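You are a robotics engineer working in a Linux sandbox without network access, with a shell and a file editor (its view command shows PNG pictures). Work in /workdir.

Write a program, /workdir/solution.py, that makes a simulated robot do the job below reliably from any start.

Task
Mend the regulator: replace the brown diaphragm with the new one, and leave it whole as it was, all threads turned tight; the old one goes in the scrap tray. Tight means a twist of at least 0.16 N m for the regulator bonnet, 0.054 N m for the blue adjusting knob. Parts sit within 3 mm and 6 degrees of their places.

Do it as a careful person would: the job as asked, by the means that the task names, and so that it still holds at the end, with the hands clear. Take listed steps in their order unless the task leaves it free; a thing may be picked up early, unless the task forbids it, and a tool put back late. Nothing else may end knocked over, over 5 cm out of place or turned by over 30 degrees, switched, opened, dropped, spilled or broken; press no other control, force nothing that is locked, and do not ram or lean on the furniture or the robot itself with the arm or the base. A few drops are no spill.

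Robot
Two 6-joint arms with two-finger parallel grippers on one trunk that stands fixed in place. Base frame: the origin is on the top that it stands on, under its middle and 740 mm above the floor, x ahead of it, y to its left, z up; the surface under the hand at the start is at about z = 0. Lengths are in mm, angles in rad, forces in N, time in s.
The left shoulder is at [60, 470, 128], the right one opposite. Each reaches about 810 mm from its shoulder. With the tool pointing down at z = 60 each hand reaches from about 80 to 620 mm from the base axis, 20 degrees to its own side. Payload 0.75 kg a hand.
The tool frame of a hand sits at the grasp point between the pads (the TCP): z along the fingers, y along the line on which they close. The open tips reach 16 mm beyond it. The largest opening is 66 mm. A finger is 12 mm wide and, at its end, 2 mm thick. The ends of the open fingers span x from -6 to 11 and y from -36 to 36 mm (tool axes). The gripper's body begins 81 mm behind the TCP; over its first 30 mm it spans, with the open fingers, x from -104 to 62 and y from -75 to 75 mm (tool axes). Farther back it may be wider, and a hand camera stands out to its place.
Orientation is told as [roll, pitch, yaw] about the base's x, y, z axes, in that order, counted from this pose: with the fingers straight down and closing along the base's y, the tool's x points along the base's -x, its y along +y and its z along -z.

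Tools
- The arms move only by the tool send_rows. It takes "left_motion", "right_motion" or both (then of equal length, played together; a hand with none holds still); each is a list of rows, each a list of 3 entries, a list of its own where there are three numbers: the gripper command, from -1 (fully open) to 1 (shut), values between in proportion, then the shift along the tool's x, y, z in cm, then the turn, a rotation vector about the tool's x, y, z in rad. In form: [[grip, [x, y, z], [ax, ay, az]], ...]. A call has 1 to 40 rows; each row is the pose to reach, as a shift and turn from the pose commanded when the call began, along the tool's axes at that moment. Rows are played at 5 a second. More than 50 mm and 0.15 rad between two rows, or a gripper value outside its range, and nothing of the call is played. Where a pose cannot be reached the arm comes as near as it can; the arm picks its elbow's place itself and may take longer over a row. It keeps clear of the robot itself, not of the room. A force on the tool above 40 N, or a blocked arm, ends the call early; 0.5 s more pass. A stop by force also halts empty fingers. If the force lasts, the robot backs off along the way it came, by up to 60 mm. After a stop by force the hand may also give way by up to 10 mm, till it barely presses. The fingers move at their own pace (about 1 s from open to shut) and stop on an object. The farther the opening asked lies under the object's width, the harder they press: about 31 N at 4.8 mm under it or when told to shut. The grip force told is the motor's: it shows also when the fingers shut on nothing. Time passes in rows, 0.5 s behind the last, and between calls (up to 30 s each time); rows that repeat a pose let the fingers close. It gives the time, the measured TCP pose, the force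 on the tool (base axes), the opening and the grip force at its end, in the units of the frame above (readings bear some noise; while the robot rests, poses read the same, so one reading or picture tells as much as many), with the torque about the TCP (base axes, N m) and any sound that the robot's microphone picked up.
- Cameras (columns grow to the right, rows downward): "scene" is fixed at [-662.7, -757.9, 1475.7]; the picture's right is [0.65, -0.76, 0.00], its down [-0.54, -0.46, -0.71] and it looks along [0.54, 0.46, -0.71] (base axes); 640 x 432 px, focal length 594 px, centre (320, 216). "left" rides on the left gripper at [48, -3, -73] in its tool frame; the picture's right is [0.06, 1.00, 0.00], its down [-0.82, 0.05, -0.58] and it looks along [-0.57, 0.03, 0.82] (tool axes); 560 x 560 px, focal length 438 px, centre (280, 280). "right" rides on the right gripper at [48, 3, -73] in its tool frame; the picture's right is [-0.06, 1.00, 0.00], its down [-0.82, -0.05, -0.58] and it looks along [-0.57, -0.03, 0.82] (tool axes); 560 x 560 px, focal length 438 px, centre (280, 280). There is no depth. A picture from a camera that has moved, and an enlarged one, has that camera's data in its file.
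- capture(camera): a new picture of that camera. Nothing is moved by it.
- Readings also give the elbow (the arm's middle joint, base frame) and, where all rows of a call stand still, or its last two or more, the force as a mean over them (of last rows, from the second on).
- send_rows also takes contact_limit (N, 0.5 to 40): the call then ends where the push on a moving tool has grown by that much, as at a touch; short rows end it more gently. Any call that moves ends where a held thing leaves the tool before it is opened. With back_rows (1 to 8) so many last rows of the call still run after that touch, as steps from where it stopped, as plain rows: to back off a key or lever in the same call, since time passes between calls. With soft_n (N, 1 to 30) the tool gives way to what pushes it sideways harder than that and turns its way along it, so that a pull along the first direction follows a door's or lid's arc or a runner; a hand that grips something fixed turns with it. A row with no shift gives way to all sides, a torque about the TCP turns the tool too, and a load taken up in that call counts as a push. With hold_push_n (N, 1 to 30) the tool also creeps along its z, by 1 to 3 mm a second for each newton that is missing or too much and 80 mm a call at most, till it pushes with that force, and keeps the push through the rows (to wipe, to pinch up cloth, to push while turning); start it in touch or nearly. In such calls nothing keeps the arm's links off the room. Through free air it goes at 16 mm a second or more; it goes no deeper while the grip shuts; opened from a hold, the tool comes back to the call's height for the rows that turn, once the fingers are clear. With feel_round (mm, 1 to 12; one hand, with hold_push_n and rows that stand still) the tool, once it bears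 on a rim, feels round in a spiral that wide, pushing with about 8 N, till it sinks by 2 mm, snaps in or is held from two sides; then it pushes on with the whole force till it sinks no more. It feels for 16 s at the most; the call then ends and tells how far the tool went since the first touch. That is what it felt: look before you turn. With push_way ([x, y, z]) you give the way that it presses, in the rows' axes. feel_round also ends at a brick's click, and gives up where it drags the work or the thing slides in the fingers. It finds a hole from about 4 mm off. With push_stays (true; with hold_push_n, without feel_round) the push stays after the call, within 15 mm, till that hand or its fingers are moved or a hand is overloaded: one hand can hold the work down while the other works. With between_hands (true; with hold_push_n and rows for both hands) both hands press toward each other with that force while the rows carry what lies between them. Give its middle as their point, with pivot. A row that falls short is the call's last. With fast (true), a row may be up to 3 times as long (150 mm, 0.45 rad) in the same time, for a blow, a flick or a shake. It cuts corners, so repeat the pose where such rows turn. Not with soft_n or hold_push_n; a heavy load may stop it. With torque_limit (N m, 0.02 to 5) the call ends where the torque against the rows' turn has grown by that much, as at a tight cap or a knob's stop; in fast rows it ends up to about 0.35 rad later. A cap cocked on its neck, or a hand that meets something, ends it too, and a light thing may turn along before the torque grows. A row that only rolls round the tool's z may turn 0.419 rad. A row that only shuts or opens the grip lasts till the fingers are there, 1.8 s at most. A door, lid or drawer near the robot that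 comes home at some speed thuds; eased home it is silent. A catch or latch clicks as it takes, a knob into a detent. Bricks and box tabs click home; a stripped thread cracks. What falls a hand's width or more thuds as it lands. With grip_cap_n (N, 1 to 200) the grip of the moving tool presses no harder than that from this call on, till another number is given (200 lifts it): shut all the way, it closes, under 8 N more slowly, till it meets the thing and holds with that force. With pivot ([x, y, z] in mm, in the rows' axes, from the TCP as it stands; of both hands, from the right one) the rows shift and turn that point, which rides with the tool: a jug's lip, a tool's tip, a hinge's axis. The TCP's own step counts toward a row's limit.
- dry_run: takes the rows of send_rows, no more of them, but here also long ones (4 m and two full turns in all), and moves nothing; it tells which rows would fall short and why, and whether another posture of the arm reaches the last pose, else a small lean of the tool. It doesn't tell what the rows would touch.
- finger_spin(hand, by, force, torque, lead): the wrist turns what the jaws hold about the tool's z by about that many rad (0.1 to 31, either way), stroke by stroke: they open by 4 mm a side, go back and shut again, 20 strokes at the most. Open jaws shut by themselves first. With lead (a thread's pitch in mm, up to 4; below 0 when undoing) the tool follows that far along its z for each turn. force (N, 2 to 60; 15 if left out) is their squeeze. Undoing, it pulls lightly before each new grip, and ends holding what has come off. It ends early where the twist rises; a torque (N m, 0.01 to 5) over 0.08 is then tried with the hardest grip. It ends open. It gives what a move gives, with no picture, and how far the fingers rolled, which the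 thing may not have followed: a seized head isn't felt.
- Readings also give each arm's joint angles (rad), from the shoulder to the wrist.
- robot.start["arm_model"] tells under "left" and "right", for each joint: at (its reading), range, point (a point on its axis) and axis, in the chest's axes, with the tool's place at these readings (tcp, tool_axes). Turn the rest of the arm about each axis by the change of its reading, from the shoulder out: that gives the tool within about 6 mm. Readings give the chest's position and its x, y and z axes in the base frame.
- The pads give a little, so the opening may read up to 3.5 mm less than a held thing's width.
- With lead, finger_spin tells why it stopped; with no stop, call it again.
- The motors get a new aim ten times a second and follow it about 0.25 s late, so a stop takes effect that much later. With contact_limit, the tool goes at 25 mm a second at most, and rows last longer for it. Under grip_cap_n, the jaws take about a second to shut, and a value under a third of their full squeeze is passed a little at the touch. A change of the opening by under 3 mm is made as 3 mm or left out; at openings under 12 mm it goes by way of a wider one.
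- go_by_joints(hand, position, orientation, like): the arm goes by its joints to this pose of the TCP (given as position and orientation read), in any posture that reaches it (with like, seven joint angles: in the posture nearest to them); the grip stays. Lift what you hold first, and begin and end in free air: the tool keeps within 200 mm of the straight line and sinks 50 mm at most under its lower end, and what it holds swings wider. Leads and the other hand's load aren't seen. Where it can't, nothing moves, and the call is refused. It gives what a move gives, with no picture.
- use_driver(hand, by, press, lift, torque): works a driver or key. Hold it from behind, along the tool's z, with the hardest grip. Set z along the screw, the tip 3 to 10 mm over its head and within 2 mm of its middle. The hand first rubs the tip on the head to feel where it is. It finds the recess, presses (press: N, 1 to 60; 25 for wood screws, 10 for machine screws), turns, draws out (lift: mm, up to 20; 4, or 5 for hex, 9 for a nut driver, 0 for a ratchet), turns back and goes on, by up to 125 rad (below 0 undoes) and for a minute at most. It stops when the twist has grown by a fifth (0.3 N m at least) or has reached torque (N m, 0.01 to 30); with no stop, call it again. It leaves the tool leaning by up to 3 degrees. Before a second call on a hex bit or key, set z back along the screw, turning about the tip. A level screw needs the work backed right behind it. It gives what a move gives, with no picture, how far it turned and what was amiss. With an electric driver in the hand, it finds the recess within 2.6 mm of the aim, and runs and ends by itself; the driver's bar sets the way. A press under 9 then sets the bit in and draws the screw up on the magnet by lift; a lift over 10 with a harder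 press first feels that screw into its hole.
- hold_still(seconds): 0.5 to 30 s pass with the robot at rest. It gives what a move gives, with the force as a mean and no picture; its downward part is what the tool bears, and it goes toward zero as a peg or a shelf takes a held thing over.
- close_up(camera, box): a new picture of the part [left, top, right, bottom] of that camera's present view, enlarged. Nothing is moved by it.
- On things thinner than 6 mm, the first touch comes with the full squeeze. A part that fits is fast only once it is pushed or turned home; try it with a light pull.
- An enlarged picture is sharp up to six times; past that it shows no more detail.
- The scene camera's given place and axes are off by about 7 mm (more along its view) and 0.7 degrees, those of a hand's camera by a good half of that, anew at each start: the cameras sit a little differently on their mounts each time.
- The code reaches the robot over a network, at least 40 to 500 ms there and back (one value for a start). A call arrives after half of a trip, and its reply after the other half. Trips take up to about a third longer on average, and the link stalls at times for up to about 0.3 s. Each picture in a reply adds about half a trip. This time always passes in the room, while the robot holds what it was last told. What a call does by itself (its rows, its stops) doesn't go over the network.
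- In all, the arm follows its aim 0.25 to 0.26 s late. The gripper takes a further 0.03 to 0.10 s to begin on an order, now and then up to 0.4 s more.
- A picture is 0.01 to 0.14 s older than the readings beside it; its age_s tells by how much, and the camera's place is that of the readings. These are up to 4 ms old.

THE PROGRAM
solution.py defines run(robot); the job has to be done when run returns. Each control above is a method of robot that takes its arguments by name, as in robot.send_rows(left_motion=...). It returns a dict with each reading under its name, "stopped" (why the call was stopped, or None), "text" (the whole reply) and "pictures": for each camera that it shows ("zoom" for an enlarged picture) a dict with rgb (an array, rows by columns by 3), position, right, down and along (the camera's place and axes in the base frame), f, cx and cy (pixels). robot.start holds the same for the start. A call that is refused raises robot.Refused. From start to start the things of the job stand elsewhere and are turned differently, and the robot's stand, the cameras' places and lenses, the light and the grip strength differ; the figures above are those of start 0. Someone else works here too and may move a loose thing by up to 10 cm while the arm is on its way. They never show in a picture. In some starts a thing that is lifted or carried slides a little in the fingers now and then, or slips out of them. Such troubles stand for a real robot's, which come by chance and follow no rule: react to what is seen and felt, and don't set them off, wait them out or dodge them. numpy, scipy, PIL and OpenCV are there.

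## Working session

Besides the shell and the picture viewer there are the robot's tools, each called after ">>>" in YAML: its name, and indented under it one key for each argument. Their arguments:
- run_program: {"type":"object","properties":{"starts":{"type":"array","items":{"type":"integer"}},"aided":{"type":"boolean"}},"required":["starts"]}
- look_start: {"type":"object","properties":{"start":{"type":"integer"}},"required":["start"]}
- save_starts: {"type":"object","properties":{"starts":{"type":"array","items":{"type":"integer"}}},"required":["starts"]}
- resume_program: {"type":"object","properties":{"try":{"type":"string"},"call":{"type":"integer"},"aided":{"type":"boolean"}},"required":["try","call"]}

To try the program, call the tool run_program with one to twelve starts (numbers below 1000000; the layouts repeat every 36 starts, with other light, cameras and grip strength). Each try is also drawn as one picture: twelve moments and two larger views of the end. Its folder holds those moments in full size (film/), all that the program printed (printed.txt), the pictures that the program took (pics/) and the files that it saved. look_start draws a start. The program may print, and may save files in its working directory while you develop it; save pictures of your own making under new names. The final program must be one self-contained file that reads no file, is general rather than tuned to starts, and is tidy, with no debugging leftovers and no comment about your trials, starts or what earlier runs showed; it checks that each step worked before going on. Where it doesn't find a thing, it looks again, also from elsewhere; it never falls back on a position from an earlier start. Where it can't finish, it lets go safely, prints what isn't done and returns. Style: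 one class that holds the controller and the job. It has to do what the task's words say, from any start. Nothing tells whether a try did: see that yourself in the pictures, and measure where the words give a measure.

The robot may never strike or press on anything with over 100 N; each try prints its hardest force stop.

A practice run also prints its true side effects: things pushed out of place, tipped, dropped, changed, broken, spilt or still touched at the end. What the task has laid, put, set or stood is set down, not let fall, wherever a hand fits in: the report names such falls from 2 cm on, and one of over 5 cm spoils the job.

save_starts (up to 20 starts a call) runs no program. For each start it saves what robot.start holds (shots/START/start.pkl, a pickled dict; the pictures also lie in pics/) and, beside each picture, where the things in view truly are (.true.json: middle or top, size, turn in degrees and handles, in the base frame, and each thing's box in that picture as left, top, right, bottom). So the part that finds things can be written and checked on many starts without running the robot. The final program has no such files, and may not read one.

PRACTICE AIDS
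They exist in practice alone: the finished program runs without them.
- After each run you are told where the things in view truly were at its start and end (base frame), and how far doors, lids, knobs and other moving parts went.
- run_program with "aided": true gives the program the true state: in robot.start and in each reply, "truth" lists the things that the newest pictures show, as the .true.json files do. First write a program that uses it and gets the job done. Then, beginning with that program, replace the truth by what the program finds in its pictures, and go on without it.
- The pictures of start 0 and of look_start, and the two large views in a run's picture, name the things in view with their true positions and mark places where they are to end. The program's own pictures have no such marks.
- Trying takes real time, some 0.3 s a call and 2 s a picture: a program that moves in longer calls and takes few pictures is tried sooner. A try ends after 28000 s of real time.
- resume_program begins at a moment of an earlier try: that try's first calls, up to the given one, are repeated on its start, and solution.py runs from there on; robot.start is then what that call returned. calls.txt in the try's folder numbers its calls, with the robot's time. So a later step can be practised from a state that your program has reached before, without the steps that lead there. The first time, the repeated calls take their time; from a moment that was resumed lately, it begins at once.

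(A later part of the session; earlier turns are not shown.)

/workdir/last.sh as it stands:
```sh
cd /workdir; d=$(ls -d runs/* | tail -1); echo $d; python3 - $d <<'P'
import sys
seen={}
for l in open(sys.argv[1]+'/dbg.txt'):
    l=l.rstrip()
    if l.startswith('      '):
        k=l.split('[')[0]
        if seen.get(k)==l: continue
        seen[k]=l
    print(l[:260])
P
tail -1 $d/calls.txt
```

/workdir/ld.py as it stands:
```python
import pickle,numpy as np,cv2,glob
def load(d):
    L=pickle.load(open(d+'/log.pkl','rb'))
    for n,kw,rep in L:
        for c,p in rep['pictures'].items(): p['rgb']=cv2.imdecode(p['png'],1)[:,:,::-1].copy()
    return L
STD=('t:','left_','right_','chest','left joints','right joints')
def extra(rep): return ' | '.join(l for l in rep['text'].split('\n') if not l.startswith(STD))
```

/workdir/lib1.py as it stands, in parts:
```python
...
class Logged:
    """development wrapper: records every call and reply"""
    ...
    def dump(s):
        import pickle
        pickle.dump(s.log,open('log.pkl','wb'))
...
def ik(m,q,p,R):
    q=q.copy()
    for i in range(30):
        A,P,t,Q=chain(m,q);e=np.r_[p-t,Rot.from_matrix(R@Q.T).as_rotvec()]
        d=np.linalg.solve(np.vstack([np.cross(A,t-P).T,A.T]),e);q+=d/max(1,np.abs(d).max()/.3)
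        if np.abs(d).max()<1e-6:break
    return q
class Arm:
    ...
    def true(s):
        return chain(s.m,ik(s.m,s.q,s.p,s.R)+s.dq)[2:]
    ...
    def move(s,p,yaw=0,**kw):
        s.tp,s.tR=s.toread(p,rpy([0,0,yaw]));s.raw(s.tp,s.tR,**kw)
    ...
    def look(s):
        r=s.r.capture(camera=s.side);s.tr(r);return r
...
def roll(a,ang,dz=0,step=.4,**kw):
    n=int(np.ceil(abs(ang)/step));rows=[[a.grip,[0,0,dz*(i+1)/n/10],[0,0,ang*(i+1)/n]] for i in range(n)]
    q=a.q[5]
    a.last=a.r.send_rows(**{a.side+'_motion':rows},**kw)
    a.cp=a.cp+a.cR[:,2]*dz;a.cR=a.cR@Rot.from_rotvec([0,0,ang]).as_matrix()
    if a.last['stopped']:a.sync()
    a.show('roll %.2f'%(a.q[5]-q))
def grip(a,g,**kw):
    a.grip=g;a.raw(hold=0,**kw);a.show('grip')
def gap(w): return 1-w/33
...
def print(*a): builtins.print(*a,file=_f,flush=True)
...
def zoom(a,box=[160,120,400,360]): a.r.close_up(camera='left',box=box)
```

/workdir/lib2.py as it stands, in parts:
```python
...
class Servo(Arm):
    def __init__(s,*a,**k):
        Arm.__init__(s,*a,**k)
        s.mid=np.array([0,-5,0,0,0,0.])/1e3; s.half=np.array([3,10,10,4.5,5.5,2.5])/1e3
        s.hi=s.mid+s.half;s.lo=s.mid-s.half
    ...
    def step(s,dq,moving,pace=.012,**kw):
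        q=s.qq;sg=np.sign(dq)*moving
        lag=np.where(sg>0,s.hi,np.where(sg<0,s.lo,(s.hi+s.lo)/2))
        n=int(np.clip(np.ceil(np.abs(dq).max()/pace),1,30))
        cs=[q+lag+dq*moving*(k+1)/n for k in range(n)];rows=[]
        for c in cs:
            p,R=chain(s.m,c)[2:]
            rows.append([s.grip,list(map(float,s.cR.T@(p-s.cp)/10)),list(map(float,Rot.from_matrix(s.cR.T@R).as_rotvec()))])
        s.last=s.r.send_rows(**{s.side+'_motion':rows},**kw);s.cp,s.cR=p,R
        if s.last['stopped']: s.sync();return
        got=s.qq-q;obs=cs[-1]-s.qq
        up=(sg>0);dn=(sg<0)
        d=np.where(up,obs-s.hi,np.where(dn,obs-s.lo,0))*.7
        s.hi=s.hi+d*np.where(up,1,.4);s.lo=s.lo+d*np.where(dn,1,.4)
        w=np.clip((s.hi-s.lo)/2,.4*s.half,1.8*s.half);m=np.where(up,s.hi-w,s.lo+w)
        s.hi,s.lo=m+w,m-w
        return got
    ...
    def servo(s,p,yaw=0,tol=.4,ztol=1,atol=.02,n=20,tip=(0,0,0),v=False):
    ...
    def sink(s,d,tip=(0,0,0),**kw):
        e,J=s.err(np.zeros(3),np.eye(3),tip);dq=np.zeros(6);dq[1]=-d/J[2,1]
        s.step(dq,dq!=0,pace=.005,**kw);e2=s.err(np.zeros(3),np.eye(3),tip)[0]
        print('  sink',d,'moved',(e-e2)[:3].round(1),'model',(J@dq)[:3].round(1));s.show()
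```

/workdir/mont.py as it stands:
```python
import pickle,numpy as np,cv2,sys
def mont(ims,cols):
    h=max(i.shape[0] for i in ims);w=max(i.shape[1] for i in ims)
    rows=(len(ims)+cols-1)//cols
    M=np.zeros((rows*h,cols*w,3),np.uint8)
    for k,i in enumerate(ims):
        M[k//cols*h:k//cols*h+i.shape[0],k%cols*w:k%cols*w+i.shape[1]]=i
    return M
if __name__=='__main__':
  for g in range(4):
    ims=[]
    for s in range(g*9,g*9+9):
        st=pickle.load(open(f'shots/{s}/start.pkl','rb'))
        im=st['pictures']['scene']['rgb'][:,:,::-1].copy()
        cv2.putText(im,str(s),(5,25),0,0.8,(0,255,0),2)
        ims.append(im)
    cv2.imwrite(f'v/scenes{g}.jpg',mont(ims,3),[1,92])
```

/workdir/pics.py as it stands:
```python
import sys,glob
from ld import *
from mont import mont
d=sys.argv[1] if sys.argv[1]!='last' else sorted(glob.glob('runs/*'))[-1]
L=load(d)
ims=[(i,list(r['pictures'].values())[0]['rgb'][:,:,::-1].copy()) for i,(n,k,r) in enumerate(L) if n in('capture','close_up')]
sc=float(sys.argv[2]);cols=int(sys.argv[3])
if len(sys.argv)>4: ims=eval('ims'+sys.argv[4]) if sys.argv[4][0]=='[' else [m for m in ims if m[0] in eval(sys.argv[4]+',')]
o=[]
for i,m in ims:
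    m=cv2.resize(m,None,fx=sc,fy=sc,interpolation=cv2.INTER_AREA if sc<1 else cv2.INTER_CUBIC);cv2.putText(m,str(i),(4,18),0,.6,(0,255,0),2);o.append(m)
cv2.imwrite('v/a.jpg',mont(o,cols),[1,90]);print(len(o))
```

```bash
cd /workdir; cut -c1-175 $(ls -d runs/* | tail -1)/dbg.txt
```

```text
     0 [ -1.    0.2 -17.1] [0.3 0.2 0.2]
         want [  1.5   1.7  55.6   0.  -51.2   5.3] got [  4.8   3.   58.9  -0.7 -54.2   5.7] hi [1. 4. 8. 4. 6. 2.] lo [ -4. -15. -11.  -4.  -3.  -3.]
     1 [0.8 0.2 1.3] [-0.  -0.1  0.2]
servo 1 t 4.6 true [259.8 329.1 206.7] [-0.   0.1 -0.2] lag [-0.6  0.4 -2.9] F [1.7, -1.3, 6.1] T [0.21, 0.23, 0.0] gap 65.9 0.1  
     0 [ 0.8  0.2 -6.7] [-0.  -0.1  0.2]
         want [  0.    2.4  20.4  -3.4 -24.5   3.2] got [  0.7  -0.2  21.6  -7.3 -24.8   0.4] hi [1. 6. 7. 6. 6. 4.] lo [ -4. -15. -11.  -2.  -3.  -2.]
     1 [ 0.  -0.8 -0.3] [-0.2  0.3  0.2]
         want [ 0.   0.   0.   3.1 -2.3  3.5] got [-1.3  0.5 -0.1  6.9 -2.8  7. ] hi [1. 6. 7. 3. 7. 2.] lo [ -4. -15. -11.  -3.  -3.  -3.]
     2 [ 0.1  0.4 -0.2] [ 0.2  0.2 -0.3]
         want [ 0.   0.   0.  -2.2  0.  -4.5] got [ 0.8 -0.4  0.3 -6.4 -0.3 -2.6] hi [1. 6. 7. 4. 7. 1.] lo [ -4. -15. -11.   0.  -3.  -4.]
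     3 [-0.5 -0.5 -0.2] [-0.1  0.4 -0.1]
         want [0.  0.  0.  3.3 0.  0. ] got [-0.1 -0.5  0.4  0.   0.1 -1.1] hi [1. 6. 7. 6. 7. 1.] lo [ -4. -15. -11.   1.  -3.  -4.]
     4 [-0.4 -0.6 -0.2] [-0.1  0.4 -0. ]
         want [0.  0.  0.  3.4 0.  0. ] got [-0.6  0.1 -0.4  7.3  0.2 -3.3] hi [1. 6. 7. 4. 7. 1.] lo [ -4. -15. -11.   0.  -3.  -4.]
     5 [ 0.3  0.5 -0.3] [0.2 0.2 0.1]
         want [ 0.   0.   0.  -3.2  0.   2.5] got [ 0.2 -0.6  1.5 -5.6 -1.8  9.7] hi [ 1.  6.  7.  5.  7. -4.] lo [ -4. -15. -11.   2.  -3.  -6.]
     6 [-0.3 -0.4  0. ] [-0.   0.4 -0.4]
         want [ 0.   0.   0.   2.3  0.  -7.3] got [ -0.4   0.9  -1.4   4.8   2.  -10.9] hi [ 1.  6.  7.  4.  7. -2.] lo [ -4. -15. -11.  -0.  -3.  -4.]
     7 [ 0.2  0.3 -0.2] [0.2 0.2 0.2]
         want [ 0.   0.   0.  -2.   0.   3.3] got [ 0.6 -1.3  1.1 -6.4 -0.2  1.2] hi [ 1.  6.  7.  7.  7. -0.] lo [ -4. -15. -11.   3.  -3.  -3.]
     8 [-0.2 -0.8 -0.2] [-0.1  0.4  0.2]
         want [0.  2.  0.  3.6 0.  2.4] got [-1.4 -1.3  0.7  8.3 -1.6 -3.3] hi [1. 8. 7. 3. 7. 4.] lo [ -4. -14. -11.  -0.  -3.  -1.]
     9 [ 0.5  0.3 -0.3] [0.3 0.2 0.2]
         want [ 0.   2.1  0.  -2.9  0.   4.3] got [-3.4  1.8 -0.5 -1.1  0.6  2.7] hi [1. 8. 7. 3. 7. 5.] lo [ -4. -14. -11.  -2.  -3.  -1.]
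     10 [-0.2 -0.5 -0. ] [ 0.2  0.2 -0.1]
         want [ 0.   0.   0.   2.4  0.  -2.5] got [-1.3  0.9 -0.8  1.2  1.5 -1.4] hi [1. 8. 7. 4. 7. 5.] lo [ -4. -14. -11.  -1.  -3.  -2.]
     11 [-0.2 -0.6 -0. ] [ 0.2  0.1 -0.1]
         want [ 0.   0.   0.   2.8  0.  -2.6] got [ 0.2 -0.3 -0.1 -0.   0.4  0.2] hi [1. 8. 7. 6. 7. 4.] lo [ -4. -14. -11.  -0.  -3.  -4.]
     12 [-0.1 -0.6 -0.1] [ 0.2  0.1 -0.1]
         want [ 0.   1.6  0.   2.5  0.  -2.5] got [-3.4  3.7 -0.3  5.9 -0.1 -3.9] hi [1. 7. 7. 3. 7. 4.] lo [ -4. -14. -11.  -1.  -3.  -3.]
     13 [-0.2 -0.1  0.7] [ 0.4 -0.3 -0.1]
servo 13 t 18.0 true [260.8 329.4 199.3] [-0.4  0.3  0.1] lag [-0.1 -1.  -1. ] F [-2.9, 2.8, 0.0] T [0.08, 0.17, -0.02] gap 65.9 0.1  
  sink 6 moved [ 1.9  0.3 -6. ] model [ 1.4 -1.  -6. ]
 t 19.8 true [262.7 329.7 193.3] [0.4 1.4 0.1] lag [ 0.1 -1.4 -1.1] F [-3.3, 2.2, -0.3] T [0.13, 0.07, 0.02] gap 65.9 0.1  
     0 [ -0.8   0.7 -17.1] [0.3 0.3 0. ]
         want [  1.7   0.   57.    0.  -47.3   1.8] got [  5.6  -3.5  64.7  -2.2 -52.    5.7] hi [-2.  8.  1.  3.  8.  1.] lo [ -5. -14. -13.  -1.   0.  -4.]
     1 [ 0.9 -1.   1.7] [-0.2  0.1 -0. ]
servo 1 t 23.1 true [152.3 321.5 206.3] [ 0.2 -0.1  0. ] lag [-0.1  0.1  0.2] F [3.6, -6.6, 6.1] T [0.24, 0.25, 0.02] gap 65.9 0.0  
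     0 [ 0.9 -1.  -6.3] [-0.2  0.1 -0. ]
         want [ -1.5   3.1  19.2   0.  -24.6   0. ] got [  1.    7.6  15.6  -8.4 -24.7   8.3] hi [-3.  4.  4.  3.  8.  1.] lo [ -7. -15. -12.  -1.   1.  -4.]
     1 [-1.6  0.2 -0.3] [-0.4  0.6 -0.4]
         want [ 0.   0.   0.   6.3  5.1 -6.7] got [ -1.   -1.8   0.1   2.5   3.2 -10.1] hi [-3.  4.  4.  6.  9.  2.] lo [ -7. -15. -12.  -0.   1.  -1.]
     2 [-0.9 -0.3 -0.6] [-0.4  0.4  0.1]
         want [0.  2.6 0.  4.6 2.1 2.3] got [ 0.9  3.1 -0.5 -0.   3.3  7.9] hi [-3.  4.  4.  9.  8. -1.] lo [ -7. -15. -12.   1.   1.  -3.]
     3 [-0.6 -0.5 -0.2] [-0.7  0.2 -0.3]
         want [ 0.   0.   0.   3.9  0.  -5.1] got [ 1.5  0.2 -0.1  1.7  1.   3.5] hi [-3.  4.  4. 11.  8. -4.] lo [ -7. -15. -12.   2.   1.  -9.]
     4 [ 0.  -0.3 -0.2] [-0.7  0.1 -0.4]
servo 4 t 27.5 true [153.2 320.8 200.2] [ 0.7 -0.1  0.4] lag [-1.1 -0.3  2.3] F [0.9, -0.6, -2.7] T [-0.07, -0.16, -0.02] gap 65.9 0.0  
  sink 6 moved [ 0.3 -1.6 -5.5] model [ 1.3 -2.1 -6. ]
 t 29.7 true [153.5 319.2 194.7] [2.2 0.8 0.2] lag [ 0.8 -0.8 -0. ] F [-1.7, 1.4, -1.8] T [-0.13, -0.17, 0.0] gap 65.9 0.0  
     0 [  1.9  -2.8 -14.9] [-0.4  0.2  0.1]
         want [  0.    6.5  40.3   1.7 -49.9   2.3] got [ -1.6  11.1  35.5   4.  -43.6  -1.2] hi [-3.  5.  7.  9.  7. -1.] lo [ -7. -15. -11.   1.  -4.  -8.]
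     1 [ 0.1 -0.3  0.6] [-0.4 -0.1  0.1]
servo 1 t 34.0 true [327.2 122.1 207.4] [ 0.4  0.1 -0.1] lag [-0.4  0.1 -4.2] F [1.0, -1.6, 6.3] T [0.29, 0.13, 0.03] gap 65.9 0.1  
     0 [ 0.1 -0.3 -7.4] [-0.4 -0.1  0.1]
         want [  0.    0.   24.7   0.  -25.4   2. ] got [ -1.8   1.4  18.6  -2.2 -20.4  -1.7] hi [-3.  5. 12.  9.  5.  1.] lo [ -7. -15.  -9.   1.  -7.  -7.]
     1 [-1.2 -0.6 -1.2] [-0.5  0.1  0.1]
         want [0.  2.5 0.  6.5 2.1 2.6] got [0.3 0.6 3.8 5.2 2.  4.3] hi [-3.  6. 12. 10.  5. -0.] lo [ -7. -14.  -9.   1.  -7.  -8.]
     2 [ 0.4 -0.8  0.2] [-0.6 -0.4 -0.1]
         want [ 0.   0.   0.   0.  -4.5 -2.1] got [-1.8  0.4 -1.   0.2 -3.  -1.8] hi [-3.  6. 12. 10.  5. -0.] lo [ -7. -14.  -9.   1.  -8.  -8.]
     3 [-0.7 -0.6  0.1] [-0.4 -0.3 -0.1]
         want [ 0.   0.   0.   4.5  0.  -1.8] got [-1.4 -0.   0.   2.7 -0.4 -8.4] hi [-3.  6. 12. 11.  5.  2.] lo [ -7. -14.  -9.   2.  -8.  -3.]
     4 [-0.8 -0.6  0.1] [-0.3 -0.4  0.3]
         want [0.  0.  0.  4.8 0.  5.4] got [-2.3  0.   0.3  8.6 -0.   2.8] hi [-3.  6. 12.  8.  5.  4.] lo [ -7. -14.  -9.   1.  -8.  -3.]
     5 [-0.2 -0.2  0.2] [-0.  -0.8  0. ]
servo 5 t 39.5 true [327.5 122.  199.8] [ 0.   0.8 -0. ] lag [-0.4 -0.1  1.6] F [1.0, -0.9, 2.4] T [0.18, 0.05, -0.05] gap 65.9 0.0  
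  sink 6 moved [ 1.8 -0.  -6.3] model [ 0.6 -0.8 -6. ]
 t 40.9 true [329.3 122.  193.5] [0.6 1.3 0.1] lag [ 0.  -0.4 -2.8] F [-2.1, 2.9, 1.7] T [-0.14, -0.11, 0.0] gap 65.9 0.0  
servo 2 t 46.3 true [266.3 335.5 207.7] [-0.2 -0.2  0.1] lag [ 2.5 -2.9  1.3] F [-5.6, 5.0, -4.1] T [0.18, 0.18, 0.03] gap 65.9 0.1  
     0 [ 0.2 -0.8 -7.7] [ 0.2  0.2 -0.1]
         want [  0.    7.1  19.9   2.6 -22.3  -2.4] got [ -3.8  11.   24.1   6.9 -30.   -6.6] hi [1. 8. 5. 5. 8. 3.] lo [ -5. -10. -14.  -1.  -1.   0.]
     1 [-0.7  0.3  2.2] [ 0.4 -0.3 -0. ]
         want [ 0.  -9.3  0.   0.   0.   0. ] got [-5.1 -9.   1.1 -0.6 -2.3 -3.1] hi [1. 8. 5. 5. 8. 3.] lo [ -5. -10. -14.  -1.  -1.   0.]
     2 [-1.1 -1.1  0.3] [ 0.7  0.2 -0.1]
         want [6.  0.  0.  0.  1.7 3.9] got [-0.9 -1.3  1.1  1.3  4.2 -1. ] hi [6. 8. 5. 5. 6. 6.] lo [ -3. -10. -14.  -1.  -2.   2.]
     3 [-0.1 -1.7  0.3] [ 0.6  0.  -0.1]
         want [ 5.9  0.   0.   0.  -4.1  4.3] got [ 7.1  0.  -1.4 -1.4 -2.7  7.3] hi [5. 8. 5. 5. 5. 4.] lo [ -4. -10. -14.  -1.  -3.   1.]
     4 [ 0.   0.  -0.1] [ 0.7  0.2 -0.1]
servo 4 t 50.4 true [266.5 334.7 200.1] [-0.7 -0.2  0.1] lag [ 0.2 -2.3  1.3] F [-0.7, 1.0, -1.5] T [0.21, 0.2, -0.02] gap 65.9 0.2  
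  sink 6 moved [ 2.  -1.4 -7. ] model [ 1.5 -1.  -6. ]
 t 52.1 true [268.5 333.3 193.1] [0.1 1.  0. ] lag [ 0.3 -0.8  0.4] F [-4.3, 2.8, -1.2] T [0.2, 0.26, 0.0] gap 65.9 0.0  
servo 1 t 55.9 true [145.1 314.1 209.3] [-0.6 -0.7  0. ] lag [-1.1  0.2 -0.8] F [3.4, -5.6, 6.0] T [0.25, 0.16, 0.0] gap 65.9 0.0  
     0 [ 1.4 -0.4 -9.3] [0.6 0.7 0. ]
         want [ -5.7  14.4  22.4   0.  -21.5  -4.8] got [ -4.4  14.1  22.3  -2.7 -20.9  -4.1] hi [-4.  9.  3.  9.  7. -4.] lo [ -8.  -2. -15.   1.   1.  -6.]
     1 [-0.1 -0.4 -0.1] [-0.2  0.4 -0. ]
         want [1.7 2.4 0.  0.  0.  1.6] got [ 0.1  6.3 -0.1  1.1  0.1  0.1] hi [-3.  7.  3.  9.  7. -3.] lo [ -7.  -3. -15.   1.   1.  -6.]
     2 [-0.1  0.1  1. ] [-0.5  0.2 -0. ]
         want [ 0.  -3.8  0.   0.   0.   0. ] got [-0.8 -0.2 -0.2 -0.   0.4 -0.8] hi [-3.  6.  3.  9.  7. -3.] lo [ -7.  -5. -15.   1.   1.  -6.]
     3 [-0.2 -0.   0.9] [-0.5  0.2 -0. ]
servo 3 t 59.0 true [146.7 313.7 199.1] [ 0.5 -0.2 -0. ] lag [-0.2 -0.2  3. ] F [0.6, -1.8, -3.4] T [-0.03, -0.01, 0.03] gap 65.9 0.0  
  sink 6 moved [ 1.3 -1.8 -5.6] model [ 1.1 -2.1 -6. ]
 t 61.2 true [148.  311.9 193.5] [ 2.1  0.5 -0.1] lag [ 0.2 -1.1  0.4] F [-1.6, 2.7, 0.5] T [0.09, 0.03, -0.01] gap 65.9 0.0  
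servo 1 t 65.5 true [327.4 120.6 206.7] [ 0.4  0.4 -0.1] lag [ 0.4  0.8 -2.9] F [1.8, -2.8, 4.8] T [0.27, 0.07, 0.05] gap 65.9 0.0  
servo 1 t 66.8 true [327.  120.1 199.3] [0.3 0.6 0.1] lag [-0.4  0.8 -0.6] F [2.2, -4.8, 5.0] T [0.27, 0.1, 0.01] gap 65.9 0.1  
  sink 6 moved [ 0.6 -0.5 -6.3] model [ 0.6 -0.8 -6. ]
 t 68.1 true [327.6 119.6 193. ] [0.8 1.  0.2] lag [ 1.1 -0.2  0.5] F [-5.6, 5.4, -1.7] T [0.03, 0.16, 0.01] gap 65.9 0.1  
servo 1 t 72.5 true [248.4 328.8 207.1] [0.1 0.  0. ] lag [-1.1  1.6  0.2] F [6.6, -6.2, 5.3] T [0.16, 0.27, 0.0] gap 65.9 0.1  
servo 1 t 73.8 true [248.3 328.8 199.7] [ 0.  -0.1  0. ] lag [-1.  1. -1.] F [5.7, -5.7, 4.5] T [0.15, 0.27, 0.0] gap 65.9 0.0  
  sink 6 moved [ 1.8 -0.4 -5.2] model [ 1.5 -1.1 -6. ]
 t 75.8 true [250.1 328.4 194.5] [ 0.8  0.8 -0.1] lag [ 0.2 -0.9 -0.2] F [-2.1, 0.8, 0.4] T [0.12, 0.1, 0.03] gap 65.9 0.1  
servo 1 t 79.2 true [143.4 316.2 208.4] [ 0.  -0.4 -0. ] lag [-1.3  1.4 -0.9] F [4.0, -4.9, 6.5] T [0.23, 0.17, 0.01] gap 65.9 0.1  
servo 2 t 81.5 true [143.9 316.2 199.8] [ 0.2 -0.4 -0. ] lag [-0.   0.1  1.4] F [-1.8, 2.4, -3.1] T [-0.25, 0.0, 0.0] gap 65.9 0.0  
  sink 6 moved [ 1.2 -2.6 -6.9] model [ 1.2 -2.2 -6. ]
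 t 83.7 true [145.1 313.6 192.9] [ 2.2  0.6 -0.1] lag [-0.   0.2  1. ] F [-2.1, 3.6, -1.5] T [0.1, 0.07, 0.02] gap 65.9 0.2  
servo 4 t 91.4 true [328.  118.6 208.9] [-0.   0.2 -0. ] lag [-3.1  4.6  7.6] F [9.7, -12.5, 3.3] T [-0.26, -0.14, 0.02] gap 65.9 0.3  
servo 5 t 96.7 true [327.2 118.1 201. ] [-0.3  0.4  0. ] lag [ 0.6 -0.2  2. ] F [-2.5, 3.2, -1.4] T [0.1, 0.03, 0.02] gap 65.9 0.0  
  sink 6 moved [ 0.2  0.1 -2.8] model [ 0.6 -0.8 -6. ]
 t 98.1 true [327.4 118.2 198.2] [ 0.2  0.6 -0. ] lag [ 0.3 -0.4 -0.8] F [-6.5, 7.8, -2.3] T [0.12, 0.07, -0.01] gap 65.9 0.0  
servo 2 t 103.8 true [261.4 336.5 207.6] [0.1 0.  0.1] lag [ 0.2 -0.1 -1. ] F [-3.3, 1.4, -2.6] T [-0.24, -0.18, 0.01] gap 65.9 0.1  
servo 2 t 106.2 true [262.2 335.5 199.9] [-0.1 -0.1  0. ] lag [-0.3  0.5  1.1] F [2.9, -1.4, 0.8] T [-0.03, 0.14, 0.02] gap 65.9 0.1  
  sink 6 moved [ 1.1 -1.  -4.8] model [ 1.5 -1.  -6. ]
 t 108.0 true [263.3 334.5 195.1] [ 0.6  0.8 -0. ] lag [ 0.5 -0.  -2.5] F [-2.2, 1.3, 0.8] T [-0.19, -0.26, -0.01] gap 65.9 0.0  
[13, 4, 5, 4, 3, 1, 1, 2, 5, 2]
```

```bash
cd /workdir; python3 - <<'E'
s=open('lib2.py').read()
s=s.replace("np.where(sg<0,s.lo,(s.hi+s.lo)/2))","np.where(sg<0,s.lo,.7*(ik(s.m,q,s.cp,s.cR)-q)+.3*(s.hi+s.lo)/2))")
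s=s.replace("s.half=np.array([3,10,10,4.5,5.5,2.5])","s.half=np.array([2,10,10,4.5,5.5,2.5])")
s+='''
def inhand(a,name):
    r=a.look();p,R=a.true()
    t=[t for t in r['truth'] if t['name']==name][0]
    o=R.T@(np.array(t['centre'])-p);print('inhand',o.round(1));return o
'''
open('lib2.py','w').write(s)
E
cat lib1.py lib2.py > solution.py; cat >> solution.py <<'E'
def run(robot):
    robot=Logged(robot)
    a=Servo(robot,[1.28,0.13,0.32,-2.77,-0.77,0.53])
    a.cp=a.cp+[-1.6,2.3,-5.2]
    try:
        os=[]
        for z in(96,92,89):
            a.servo([302,270,z],tol=1);os.append(inhand(a,'new diaphragm'))
        tip=np.mean(os,0)+[0,0,9]
        a.servo([300,270,64],tip=tip);a.look();zoom(a)
        for k in range(3): a.sink(2.5,tip=tip);a.look()
        zoom(a)
        grip(a,gap(30));a.look()
        a.move([300,270,110]);a.look();zoom(a,[160,40,400,280])
        a.move([300,270,125],grip=gap(44));a.move([201,329,125]);a.move([201,329,60])
        a.servo([201,329,50],tol=1,ztol=3);a.look()
        a.servo([201,329,24],tol=.7,ztol=1.5);a.look()
        grip(a,1,grip_cap_n=12);a.look()
        a.move([201,329,125]);a.move([300,270,125]);os=[]
        for z in(115,110,106):
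            a.servo([300,270,z],tol=1);os.append(inhand(a,'green spring'))
        tip=np.mean(os,0)+[0,0,16]
        for z in (78,72,66,62):
            a.servo([300,270,z],tip=tip,tol=.6);a.look();zoom(a)
        grip(a,gap(44));a.look()
        a.move([300,270,125]);a.look();zoom(a,[160,40,400,280])
    finally: robot.dump()
E
```

```text
(no output)
```

>>> resume_program:
  try: "013_start8"
  call: 230
  aided: true

```text
start 8: the program ran to its end; ended at 351 s after 78 calls; force stops 0; side effects: none; picture: runs/018_start8/film.png
truly, at the start (base frame, mm): new diaphragm middle [332.0, 93.0, 9.0], turned -124.0 degrees; regulator bonnet middle [300.0, 270.0, 84.0], turned -90.0 degrees; blue adjusting knob middle [300.0, 270.0, 129.0], turned -90.0 degrees; scrap tray top [214.0, 51.0, 4.0], turned -91.0 degrees; leaflet middle [545.0, 211.0, 133.0], turned -101.0 degrees; red hose plug middle [418.0, -410.0, 9.0], turned -90.0 degrees; red hose middle [325.0, -337.0, 5.0]; red hose plug middle [418.0, -265.0, 9.0], turned -90.0 degrees; scrap tray middle [214.0, 51.0, 15.0], turned -91.0 degrees; blue hose plug middle [418.0, -205.0, 9.0], turned -90.0 degrees; hose chart middle [680.0, -500.0, 148.0], turned -90.0 degrees
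truly, at the end (base frame, mm): new diaphragm middle [300.0, 270.0, 66.0], turned -124.0 degrees; green spring middle [299.0, 270.0, 77.0], turned -85.0 degrees; spring button middle [299.0, 271.0, 97.0], turned -86.0 degrees; regulator bonnet middle [206.0, 198.0, 32.0], turned 97.0 degrees; blue adjusting knob middle [206.0, 198.0, 80.0], turned 98.0 degrees; brown diaphragm middle [217.0, 51.0, 13.0], turned -90.0 degrees; scrap tray top [214.0, 51.0, 4.0], turned -91.0 degrees; leaflet middle [545.0, 211.0, 133.0], turned -101.0 degrees; scrap tray middle [214.0, 51.0, 15.0], turned -91.0 degrees; red hose plug middle [418.0, -410.0, 9.0], turned -90.0 degrees; red hose middle [325.0, -337.0, 5.0]; red hose plug middle [418.0, -265.0, 9.0], turned -90.0 degrees; blue hose plug middle [418.0, -205.0, 9.0], turned -90.0 degrees; hose chart middle [680.0, -500.0, 148.0], turned -90.0 degrees
```

```bash
cd /workdir; bash last.sh | cut -c1-190
```

```text
runs/018_start8
servo 3 t 282.8 true [301.7 270.3  96.4] [ 0.2  0.3 -0. ] lag [-1.6  1.7 -4. ] F [1.7, -1.3, 4.4] T [0.17, 0.25, 0.03] gap 13.8 13.1
      new diaphragm [298.0, 270.0, 81.0] [44.0, 44.0, 18.0] yaw -124.0 tilt 0 [72.0, 90.0]
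      green spring [201.0, 329.0, 16.0] [26.0, 26.0, 32.0] yaw -90.0 tilt 0 [0.0, 32.0]
      spring button [201.0, 329.0, 36.0] [26.0, 26.0, 20.0] yaw -90.0 tilt 0 [26.0, 46.0]
      regulator bonnet [206.0, 198.0, 32.0] [59.0, 59.0, 64.0] yaw 97.0 tilt 0 [0.0, 64.0]
      blue adjusting knob [206.0, 198.0, 80.0] [42.0, 42.0, 40.0] yaw 98.0 tilt 0 [60.0, 100.0]
      brown diaphragm [217.0, 51.0, 13.0] [44.0, 44.0, 18.0] yaw -90.0 tilt 0 [4.0, 22.0]
inhand [ 3.6 -0.4 15.4]
servo 5 t 288.2 true [301.6 270.1  91.8] [-0.1  0.   0.2] lag [ 0.8 -1.1  3. ] F [2.1, -1.1, -2.4] T [0.13, 0.29, 0.03] gap 13.8 13.7
      new diaphragm [298.0, 270.0, 77.0] [44.0, 44.0, 18.0] yaw -124.0 tilt 0 [68.0, 86.0]
inhand [ 3.6 -0.1 14.8]
servo 2 t 290.7 true [302.8 269.4  89. ] [0.  0.  0.2] lag [-2.1  1.1 -1.1] F [1.0, -1.4, -0.6] T [-0.21, -0.2, 0.05] gap 13.8 13.2
      new diaphragm [299.0, 269.0, 74.0] [44.0, 44.0, 18.0] yaw -124.0 tilt 0 [65.0, 83.0]
inhand [ 3.8 -0.4 15. ]
servo 3 t 294.2 true [303.9 270.5  88.1] [ 0.4 -0.1  0.4] lag [ 0.4 -0.7 -0.4] F [-2.9, 2.0, 0.2] T [0.11, 0.27, 0.05] gap 13.8 13.7
      new diaphragm [300.0, 270.0, 73.0] [44.0, 44.0, 18.0] yaw -124.0 tilt 0 [64.0, 82.0]
  sink 2.5 moved [-0.3 -0.1 -2. ] model [-0.4  0.3 -2.5]
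 t 296.3 true [303.7 270.2  86.1] [0.6 0.1 0.4] lag [-0.  -0.1 -2.5] F [-4.4, 3.3, 0.0] T [-0.01, 0.01, -0.02] gap 13.8 14.4
      new diaphragm [301.0, 270.0, 71.0] [44.0, 44.0, 18.0] yaw -124.0 tilt 1 [62.0, 80.0]
  sink 2.5 moved [ 0.2 -0.  -1.4] model [-0.4  0.3 -2.5]
 t 297.9 true [304.  270.2  84.7] [0.7 0.3 0.4] lag [-0.7  0.3 -3.4] F [-4.3, 2.5, 0.8] T [0.05, 0.06, -0.02] gap 13.8 14.1
      new diaphragm [300.0, 270.0, 69.0] [44.0, 44.0, 18.0] yaw -124.0 tilt 1 [60.0, 79.0]
  sink 2.5 moved [-0.8  0.7 -1.8] model [-0.4  0.3 -2.5]
 t 299.5 true [303.3 270.7  82.9] [1.1 0.6 0.4] lag [-0.3 -0.1 -3.7] F [-3.8, 3.1, -0.1] T [-0.05, -0.18, -0.03] gap 13.8 13.8
      new diaphragm [300.0, 270.0, 68.0] [44.0, 44.0, 18.0] yaw -124.0 tilt 1 [58.0, 77.0]
grip t 301.5 true [303.3 270.7  82.7] [1.1 0.6 0.4] lag [-0.3 -0.1 -3.5] F [-1.4, 1.6, 0.1] T [-0.13, -0.12, -0.02] gap 29.8 0.1
      new diaphragm [300.0, 270.0, 66.0] [44.0, 44.0, 18.0] yaw -124.0 tilt 0 [57.0, 75.0]
servo 2 t 311.2 true [201.2 329.3  49.8] [-0.3 -0.2 -0.1] lag [-2.4 -0.2 -3.4] F [2.8, -0.6, 2.4] T [0.11, 0.28, 0.06] gap 43.8 0.0
servo 3 t 316.6 true [201.1 329.   23.7] [-0.5 -0.6 -0.1] lag [-0.8 -0.4 -2.7] F [-1.5, 2.5, 2.5] T [0.16, 0.25, 0.05] gap 43.8 0.0
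grip t 319.1 true [201.9 328.6  23.8] [-0.6 -0.8 -0.1] lag [-1.6 -0.1 -2.7] F [-2.1, 1.3, 0.7] T [-0.08, 0.0, 0.02] gap 25.3 9.9
      green spring [201.0, 327.0, 16.0] [26.0, 26.0, 32.0] yaw -90.0 tilt 1 [0.0, 32.0]
      spring button [201.0, 328.0, 36.0] [26.0, 26.0, 20.0] yaw -90.0 tilt 1 [26.0, 46.0]
servo 3 t 326.4 true [299.7 269.6 115.6] [ 0.1 -0.2  0.1] lag [0.3 0.7 3.3] F [5.9, -4.7, -2.6] T [0.09, 0.26, -0.02] gap 25.3 10.3
      green spring [299.0, 269.0, 107.0] [26.0, 26.0, 32.0] yaw -86.0 tilt 1 [91.0, 124.0]
      spring button [300.0, 270.0, 127.0] [26.0, 26.0, 20.0] yaw -86.0 tilt 1 [117.0, 138.0]
inhand [ 0.8 -0.7  8.6]
servo 2 t 328.9 true [300.6 269.2 110.1] [ 0.3 -0.1  0.3] lag [-4.8  2.3 -2.6] F [2.1, -1.7, 2.1] T [-0.14, -0.33, 0.0] gap 25.3 10.3
      green spring [300.0, 269.0, 102.0] [26.0, 26.0, 32.0] yaw -85.0 tilt 1 [86.0, 118.0]
      spring button [300.0, 269.0, 122.0] [26.0, 26.0, 20.0] yaw -86.0 tilt 1 [112.0, 132.0]
inhand [ 0.6 -0.2  8.1]
servo 1 t 330.5 true [299.7 269.8 105.9] [ 0.1 -0.3 -0.3] lag [-3.3  1.4 -2.6] F [2.6, -2.8, 2.8] T [0.16, 0.28, 0.02] gap 25.3 10.3
      green spring [299.0, 269.0, 98.0] [26.0, 26.0, 32.0] yaw -86.0 tilt 1 [82.0, 114.0]
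      spring button [299.0, 270.0, 118.0] [26.0, 26.0, 20.0] yaw -86.0 tilt 1 [108.0, 128.0]
inhand [ 0.7 -0.8  7.9]
servo 2 t 333.0 true [301.1 270.3 101.7] [ 0.6 -0.3  0.1] lag [-1.7 -0.1  3.9] F [6.0, -4.0, -3.9] T [-0.04, 0.11, -0.03] gap 25.3 9.8
      green spring [301.0, 270.0, 93.0] [26.0, 26.0, 32.0] yaw -86.0 tilt 1 [77.0, 110.0]
      spring button [301.0, 271.0, 113.0] [26.0, 26.0, 20.0] yaw -86.0 tilt 1 [103.0, 124.0]
servo 1 t 335.0 true [300.7 269.8  96.4] [ 0.8  0.6 -0. ] lag [-1.9 -0.1 -2.3] F [-3.3, 3.4, 0.3] T [0.11, 0.2, 0.04] gap 25.3 10.1
      green spring [300.0, 269.0, 88.0] [26.0, 26.0, 32.0] yaw -86.0 tilt 2 [71.0, 105.0]
      spring button [301.0, 270.0, 108.0] [26.0, 26.0, 20.0] yaw -86.0 tilt 2 [97.0, 119.0]
servo 3 t 339.5 true [300.2 270.8  90.7] [ 0.4 -0.1  0.1] lag [-0.7 -1.5  3.1] F [5.2, -5.8, -3.3] T [0.13, 0.02, -0.06] gap 25.3 10.0
      new diaphragm [300.0, 271.0, 66.0] [44.0, 44.0, 18.0] yaw -124.0 tilt 0 [57.0, 75.0]
      green spring [300.0, 270.0, 83.0] [26.0, 26.0, 32.0] yaw -86.0 tilt 1 [67.0, 99.0]
      spring button [300.0, 270.0, 103.0] [26.0, 26.0, 20.0] yaw -86.0 tilt 1 [93.0, 113.0]
servo 6 t 346.5 true [300.5 270.5  86.7] [ 0.6  0.2 -0. ] lag [-1.6 -0.5  2.1] F [2.4, -2.6, -4.2] T [-0.08, -0.29, -0.08] gap 25.3 9.9
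      new diaphragm [300.0, 270.0, 66.0] [44.0, 44.0, 18.0] yaw -124.0 tilt 0 [57.0, 75.0]
      green spring [300.0, 270.0, 78.0] [26.0, 26.0, 32.0] yaw -86.0 tilt 1 [62.0, 95.0]
      spring button [300.0, 270.0, 98.0] [26.0, 26.0, 20.0] yaw -86.0 tilt 1 [88.0, 109.0]
grip t 348.5 true [300.3 270.5  86.8] [ 0.6  0.2 -0. ] lag [-1.4 -0.5  2. ] F [5.4, -4.5, -1.7] T [0.07, 0.27, 0.04] gap 44.2 0.1
      green spring [299.0, 270.0, 77.0] [26.0, 26.0, 32.0] yaw -85.0 tilt 0 [61.0, 93.0]
      spring button [299.0, 271.0, 97.0] [26.0, 26.0, 20.0] yaw -86.0 tilt 0 [87.0, 107.0]
308 350.8 s close_up
```

```bash
cd /workdir; cat lib1.py lib2.py > solution.py; cat >> solution.py <<'E'
def run(robot):
    robot=Logged(robot)
    a=Servo(robot,[1.28,0.13,0.32,-2.77,-0.77,0.53])
    try:
        a.move([300,270,150],grip=-1);a.move([206,198,150])
        a.servo([206,198,125],tol=1,ztol=3);a.look()
        a.move([206,198,75],step=15)
        a.servo([206,198,53],tol=.7,ztol=1.5);a.look()
        grip(a,1,grip_cap_n=25);a.look()
        a.move([206,198,185]);a.look();a.move([300,270,185]);os=[]
        for z in(178,174,170):
            a.servo([300,270,z],tol=1);os.append(inhand(a,'regulator bonnet'))
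        tip=np.mean(os,0)+[0,0,32]
        for z in (108,100,90,80,72,65):
            a.servo([300,270,z],tip=tip,tol=.8,ztol=2);a.look()
        for k in range(4): a.sink(3,tip=tip);a.look()
        for k in range(5): roll(a,.5,.12);a.look()
    finally: robot.dump()
E
```

```text
(no output)
```

>>> resume_program:
  try: "018_start8"
  call: 308
  aided: true

```text
start 8: the program ran to its end; ended at 418 s after 69 calls; force stops 0; side effects: reg bonnet is still touched; picture: runs/019_start8/film.png
truly, at the start (base frame, mm): new diaphragm middle [332.0, 93.0, 9.0], turned -124.0 degrees; regulator bonnet middle [300.0, 270.0, 84.0], turned -90.0 degrees; blue adjusting knob middle [300.0, 270.0, 129.0], turned -90.0 degrees; scrap tray top [214.0, 51.0, 4.0], turned -91.0 degrees; leaflet middle [545.0, 211.0, 133.0], turned -101.0 degrees; red hose plug middle [418.0, -410.0, 9.0], turned -90.0 degrees; red hose middle [325.0, -337.0, 5.0]; red hose plug middle [418.0, -265.0, 9.0], turned -90.0 degrees; scrap tray middle [214.0, 51.0, 15.0], turned -91.0 degrees; blue hose plug middle [418.0, -205.0, 9.0], turned -90.0 degrees; hose chart middle [680.0, -500.0, 148.0], turned -90.0 degrees
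truly, at the end (base frame, mm): new diaphragm middle [300.0, 270.0, 66.0], turned -124.0 degrees; green spring middle [299.0, 271.0, 77.0], turned -90.0 degrees; spring button middle [299.0, 272.0, 97.0], turned -90.0 degrees; regulator bonnet middle [300.0, 270.0, 88.0], turned -39.0 degrees; blue adjusting knob middle [300.0, 270.0, 136.0], turned -38.0 degrees; brown diaphragm middle [217.0, 51.0, 13.0], turned -90.0 degrees; scrap tray top [214.0, 51.0, 4.0], turned -91.0 degrees; leaflet middle [545.0, 211.0, 133.0], turned -101.0 degrees; scrap tray middle [214.0, 51.0, 15.0], turned -91.0 degrees; red hose plug middle [418.0, -410.0, 9.0], turned -90.0 degrees; red hose middle [325.0, -337.0, 5.0]; red hose plug middle [418.0, -265.0, 9.0], turned -90.0 degrees; blue hose plug middle [418.0, -205.0, 9.0], turned -90.0 degrees; hose chart middle [680.0, -500.0, 148.0], turned -90.0 degrees
```

```bash
cd /workdir; bash last.sh | grep -v -e diaph -e knob| cut -c1-190; python3 pics.py last 0.55 5 "[:15]"
```

```text
runs/019_start8
servo 3 t 358.3 true [206.2 197.6 126.2] [0.1 0.1 0.1] lag [ -5.4   4.6 -10.4] F [2.1, -3.4, 3.9] T [0.05, -0.07, -0.01] gap 65.9 0.0
      green spring [299.0, 271.0, 77.0] [26.0, 26.0, 32.0] yaw -90.0 tilt 0 [61.0, 93.0]
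      spring button [299.0, 272.0, 97.0] [26.0, 26.0, 20.0] yaw -90.0 tilt 0 [87.0, 107.0]
      regulator bonnet [206.0, 198.0, 32.0] [59.0, 59.0, 64.0] yaw 97.0 tilt 0 [0.0, 64.0]
servo 9 t 370.9 true [205.4 198.3  52.5] [-0.   0.5  0.2] lag [-5.2 -0.9 -2.4] F [2.7, -4.1, -4.7] T [0.26, 0.08, -0.07] gap 65.9 0.1
grip t 372.6 true [205.6 196.6  53.8] [-0.6  0.4  0.2] lag [-5.5  0.8 -3.7] F [2.7, -3.7, 0.6] T [-0.03, 0.09, 0.05] gap 39.0 24.1
      regulator bonnet [206.0, 195.0, 32.0] [59.0, 59.0, 64.0] yaw 98.0 tilt 0 [0.0, 64.0]
      regulator bonnet [210.0, 198.0, 165.0] [59.0, 59.0, 64.0] yaw 98.0 tilt 2 [132.0, 198.0]
servo 3 t 380.7 true [299.  269.7 178.3] [-0.3  0.3 -0.3] lag [-3.8  3.1 -2.8] F [8.5, -7.3, -1.4] T [-0.13, 0.01, 0.0] gap 39.0 24.4
      regulator bonnet [298.0, 269.0, 157.0] [59.0, 59.0, 64.0] yaw 97.0 tilt 0 [125.0, 189.0]
inhand [ 0.9 -0.6 21.3]
servo 5 t 386.4 true [300.2 270.3 173.1] [0.1 0.3 0.1] lag [-4.6  1.2 -2.9] F [7.1, -4.3, -2.1] T [0.25, 0.16, -0.05] gap 39.0 24.1
      regulator bonnet [299.0, 270.0, 152.0] [59.0, 59.0, 64.0] yaw 98.0 tilt 1 [120.0, 185.0]
inhand [ 1.1 -0.3 21.1]
servo 3 t 390.1 true [299.9 270.2 170.6] [-0.3 -0.1 -0.2] lag [-4.   2.7 -3.2] F [9.3, -7.2, 0.3] T [0.05, 0.23, 0.0] gap 39.0 23.9
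      regulator bonnet [300.0, 269.0, 150.0] [59.0, 59.0, 64.0] yaw 98.0 tilt 1 [117.0, 182.0]
inhand [-0.1 -1.1 20.6]
servo 2 t 392.8 true [300.6 271.1 161.1] [-0.2 -0.2 -0.4] lag [-1.7 -0.9  1. ] F [0.9, -1.4, -8.5] T [-0.01, -0.15, -0.02] gap 39.0 24.3
      regulator bonnet [300.0, 270.0, 140.0] [59.0, 59.0, 64.0] yaw 97.0 tilt 1 [108.0, 173.0]
servo 1 t 394.4 true [300.7 270.5 154.5] [-0.  -0.2 -0. ] lag [ -4.2   2.  -11.6] F [0.5, -1.4, 2.8] T [0.2, 0.24, 0.02] gap 39.0 24.4
      regulator bonnet [300.0, 271.0, 133.0] [59.0, 59.0, 64.0] yaw 98.0 tilt 1 [100.0, 165.0]
servo 1 t 396.4 true [300.7 271.3 144.2] [-0.  -0.2 -0. ] lag [ -4.7   1.7 -12.2] F [1.0, -0.2, 4.5] T [0.22, 0.24, 0.0] gap 39.0 23.7
      regulator bonnet [300.0, 271.0, 123.0] [59.0, 59.0, 64.0] yaw 98.0 tilt 1 [90.0, 156.0]
servo 1 t 398.2 true [301.2 270.4 132.2] [-0.1 -0.1 -0. ] lag [ -5.8   2.5 -10.9] F [1.6, -0.2, 3.8] T [0.2, 0.22, 0.03] gap 39.0 24.1
      regulator bonnet [301.0, 270.0, 111.0] [59.0, 59.0, 64.0] yaw 98.0 tilt 1 [78.0, 144.0]
servo 2 t 400.8 true [300.7 270.5 124.4] [0.1 0.1 0.3] lag [-4.9  2.1 -8.8] F [3.1, -1.9, 2.7] T [0.13, 0.27, 0.01] gap 39.0 24.2
      regulator bonnet [300.0, 270.0, 103.0] [59.0, 59.0, 64.0] yaw 98.0 tilt 1 [71.0, 136.0]
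servo 2 t 403.6 true [301.  270.4 117.2] [-0.1 -0.3 -0. ] lag [-4.8  2.2 -8.6] F [3.4, -3.3, 1.7] T [0.06, 0.28, 0.02] gap 39.0 23.9
      regulator bonnet [301.0, 270.0, 96.0] [59.0, 59.0, 64.0] yaw 98.0 tilt 1 [63.0, 128.0]
  sink 3 moved [-0.8  0.3 -3.4] model [-0.5  0.4 -3. ]
 t 405.2 true [300.6 270.4 113.7] [ 0.2  0.1 -0.1] lag [-4.3  2.2 -9. ] F [-2.8, 1.5, 0.1] T [-0.08, -0.13, 0.06] gap 39.0 23.4
      regulator bonnet [300.0, 270.0, 93.0] [59.0, 59.0, 64.0] yaw 98.0 tilt 1 [60.0, 125.0]
  sink 3 moved [-0.8  0.3 -1.9] model [-0.5  0.4 -3. ]
 t 406.8 true [300.2 270.5 111.8] [ 0.4  0.5 -0.1] lag [-4.1  2.2 -9.9] F [-1.2, 1.4, -0.1] T [-0.08, -0.15, -0.03] gap 39.0 23.4
      regulator bonnet [300.0, 270.0, 91.0] [59.0, 59.0, 64.0] yaw 98.0 tilt 1 [58.0, 124.0]
  sink 3 moved [-0.5  0.1 -2.5] model [-0.5  0.4 -3. ]
 t 408.4 true [300.  270.3 109.3] [ 0.7  0.8 -0.2] lag [ -4.1   2.4 -10. ] F [-3.8, 3.8, -0.8] T [-0.33, -0.27, 0.04] gap 39.0 24.0
      regulator bonnet [300.0, 270.0, 88.0] [59.0, 59.0, 64.0] yaw 99.0 tilt 0 [56.0, 120.0]
  sink 3 moved [-0.1  0.  -0.1] model [-0.5  0.4 -3. ]
 t 410.1 true [300.  270.3 109.2] [ 0.7  0.9 -0.3] lag [ -4.4   2.5 -12.7] F [-6.5, 6.0, 6.0] T [-0.2, -0.3, -0.06] gap 38.7 23.4
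roll -0.49 t 411.6 true [300.1 270.1 108.4] [  0.3   1.4 -28.4] lag [ -4.5   2.7 -12. ] F [-6.2, 4.6, 3.3] T [-0.05, -0.37, 0.03] gap 38.4 24.4
      regulator bonnet [300.0, 270.0, 88.0] [59.0, 59.0, 64.0] yaw 75.0 tilt 0 [56.0, 120.0]
roll -0.49 t 413.2 true [300.1 269.9 108.1] [ -0.4   1.5 -56.7] lag [ -4.5   2.9 -11.8] F [-6.5, 6.6, 5.7] T [-0.1, -0.32, 0.04] gap 38.4 24.2
      regulator bonnet [300.0, 270.0, 88.0] [59.0, 59.0, 64.0] yaw 47.0 tilt 0 [56.0, 120.0]
roll -0.50 t 414.8 true [299.9 269.7 107.5] [ -1.1   1.2 -85.6] lag [ -4.3   3.1 -11.3] F [-6.4, 4.5, 4.7] T [0.01, -0.54, 0.0] gap 38.4 23.8
      regulator bonnet [300.0, 270.0, 88.0] [59.0, 59.0, 64.0] yaw 19.0 tilt 0 [56.0, 120.0]
roll -0.50 t 416.4 true [299.7 269.6 107.3] [  -1.7    0.5 -114.2] lag [ -4.1   3.2 -11.2] F [-6.8, 4.4, 5.4] T [-0.29, -0.5, 0.08] gap 38.4 23.6
      regulator bonnet [300.0, 270.0, 88.0] [59.0, 59.0, 64.0] yaw -10.0 tilt 0 [56.0, 120.0]
roll -0.51 t 418.0 true [299.6 269.7 107.1] [  -1.8   -0.4 -143.2] lag [ -4.    3.1 -11.2] F [-6.1, 5.0, 6.1] T [-0.28, -0.45, 0.08] gap 38.4 24.1
      regulator bonnet [300.0, 270.0, 88.0] [59.0, 59.0, 64.0] yaw -39.0 tilt 0 [56.0, 120.0]
377 418.2 s capture
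15
```

View /workdir/v/a.jpg

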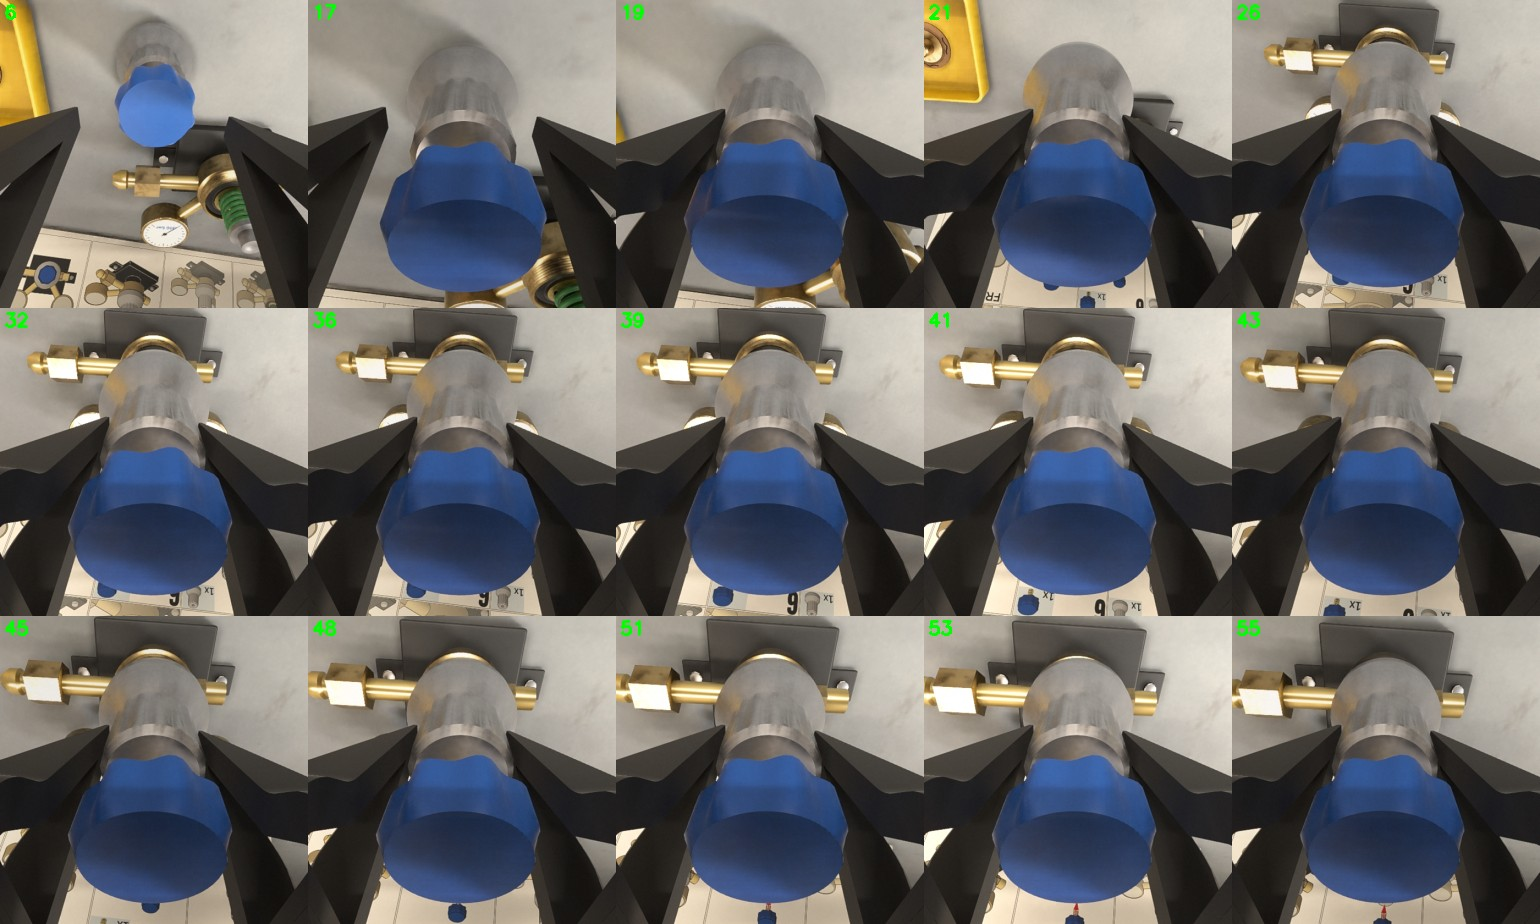

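```bash
cd /workdir; cat lib1.py lib2.py > solution.py; cat >> solution.py <<'E'
def run(robot):
    robot=Logged(robot)
    a=Servo(robot,[1.28,0.13,0.32,-2.77,-0.77,0.53])
    try:
        z=107
        for k in range(3):
            grip(a,gap(54));roll(a,-4.2,-0.0)
            a.servo([300,270,z],yaw=1.7,tol=1,ztol=2,atol=.03)
            grip(a,1,grip_cap_n=25)
            roll(a,4.2,1,torque_limit=.25);a.look();z-=1
        grip(a,gap(54));roll(a,-4.2,-0.0)
        a.servo([300,270,z],yaw=1.7,tol=1,ztol=2,atol=.03)
        grip(a,1,grip_cap_n=25)
        for k in range(5):
            roll(a,.6,.15);a.look()
    finally: robot.dump()
E
```

```text
(no output)
```

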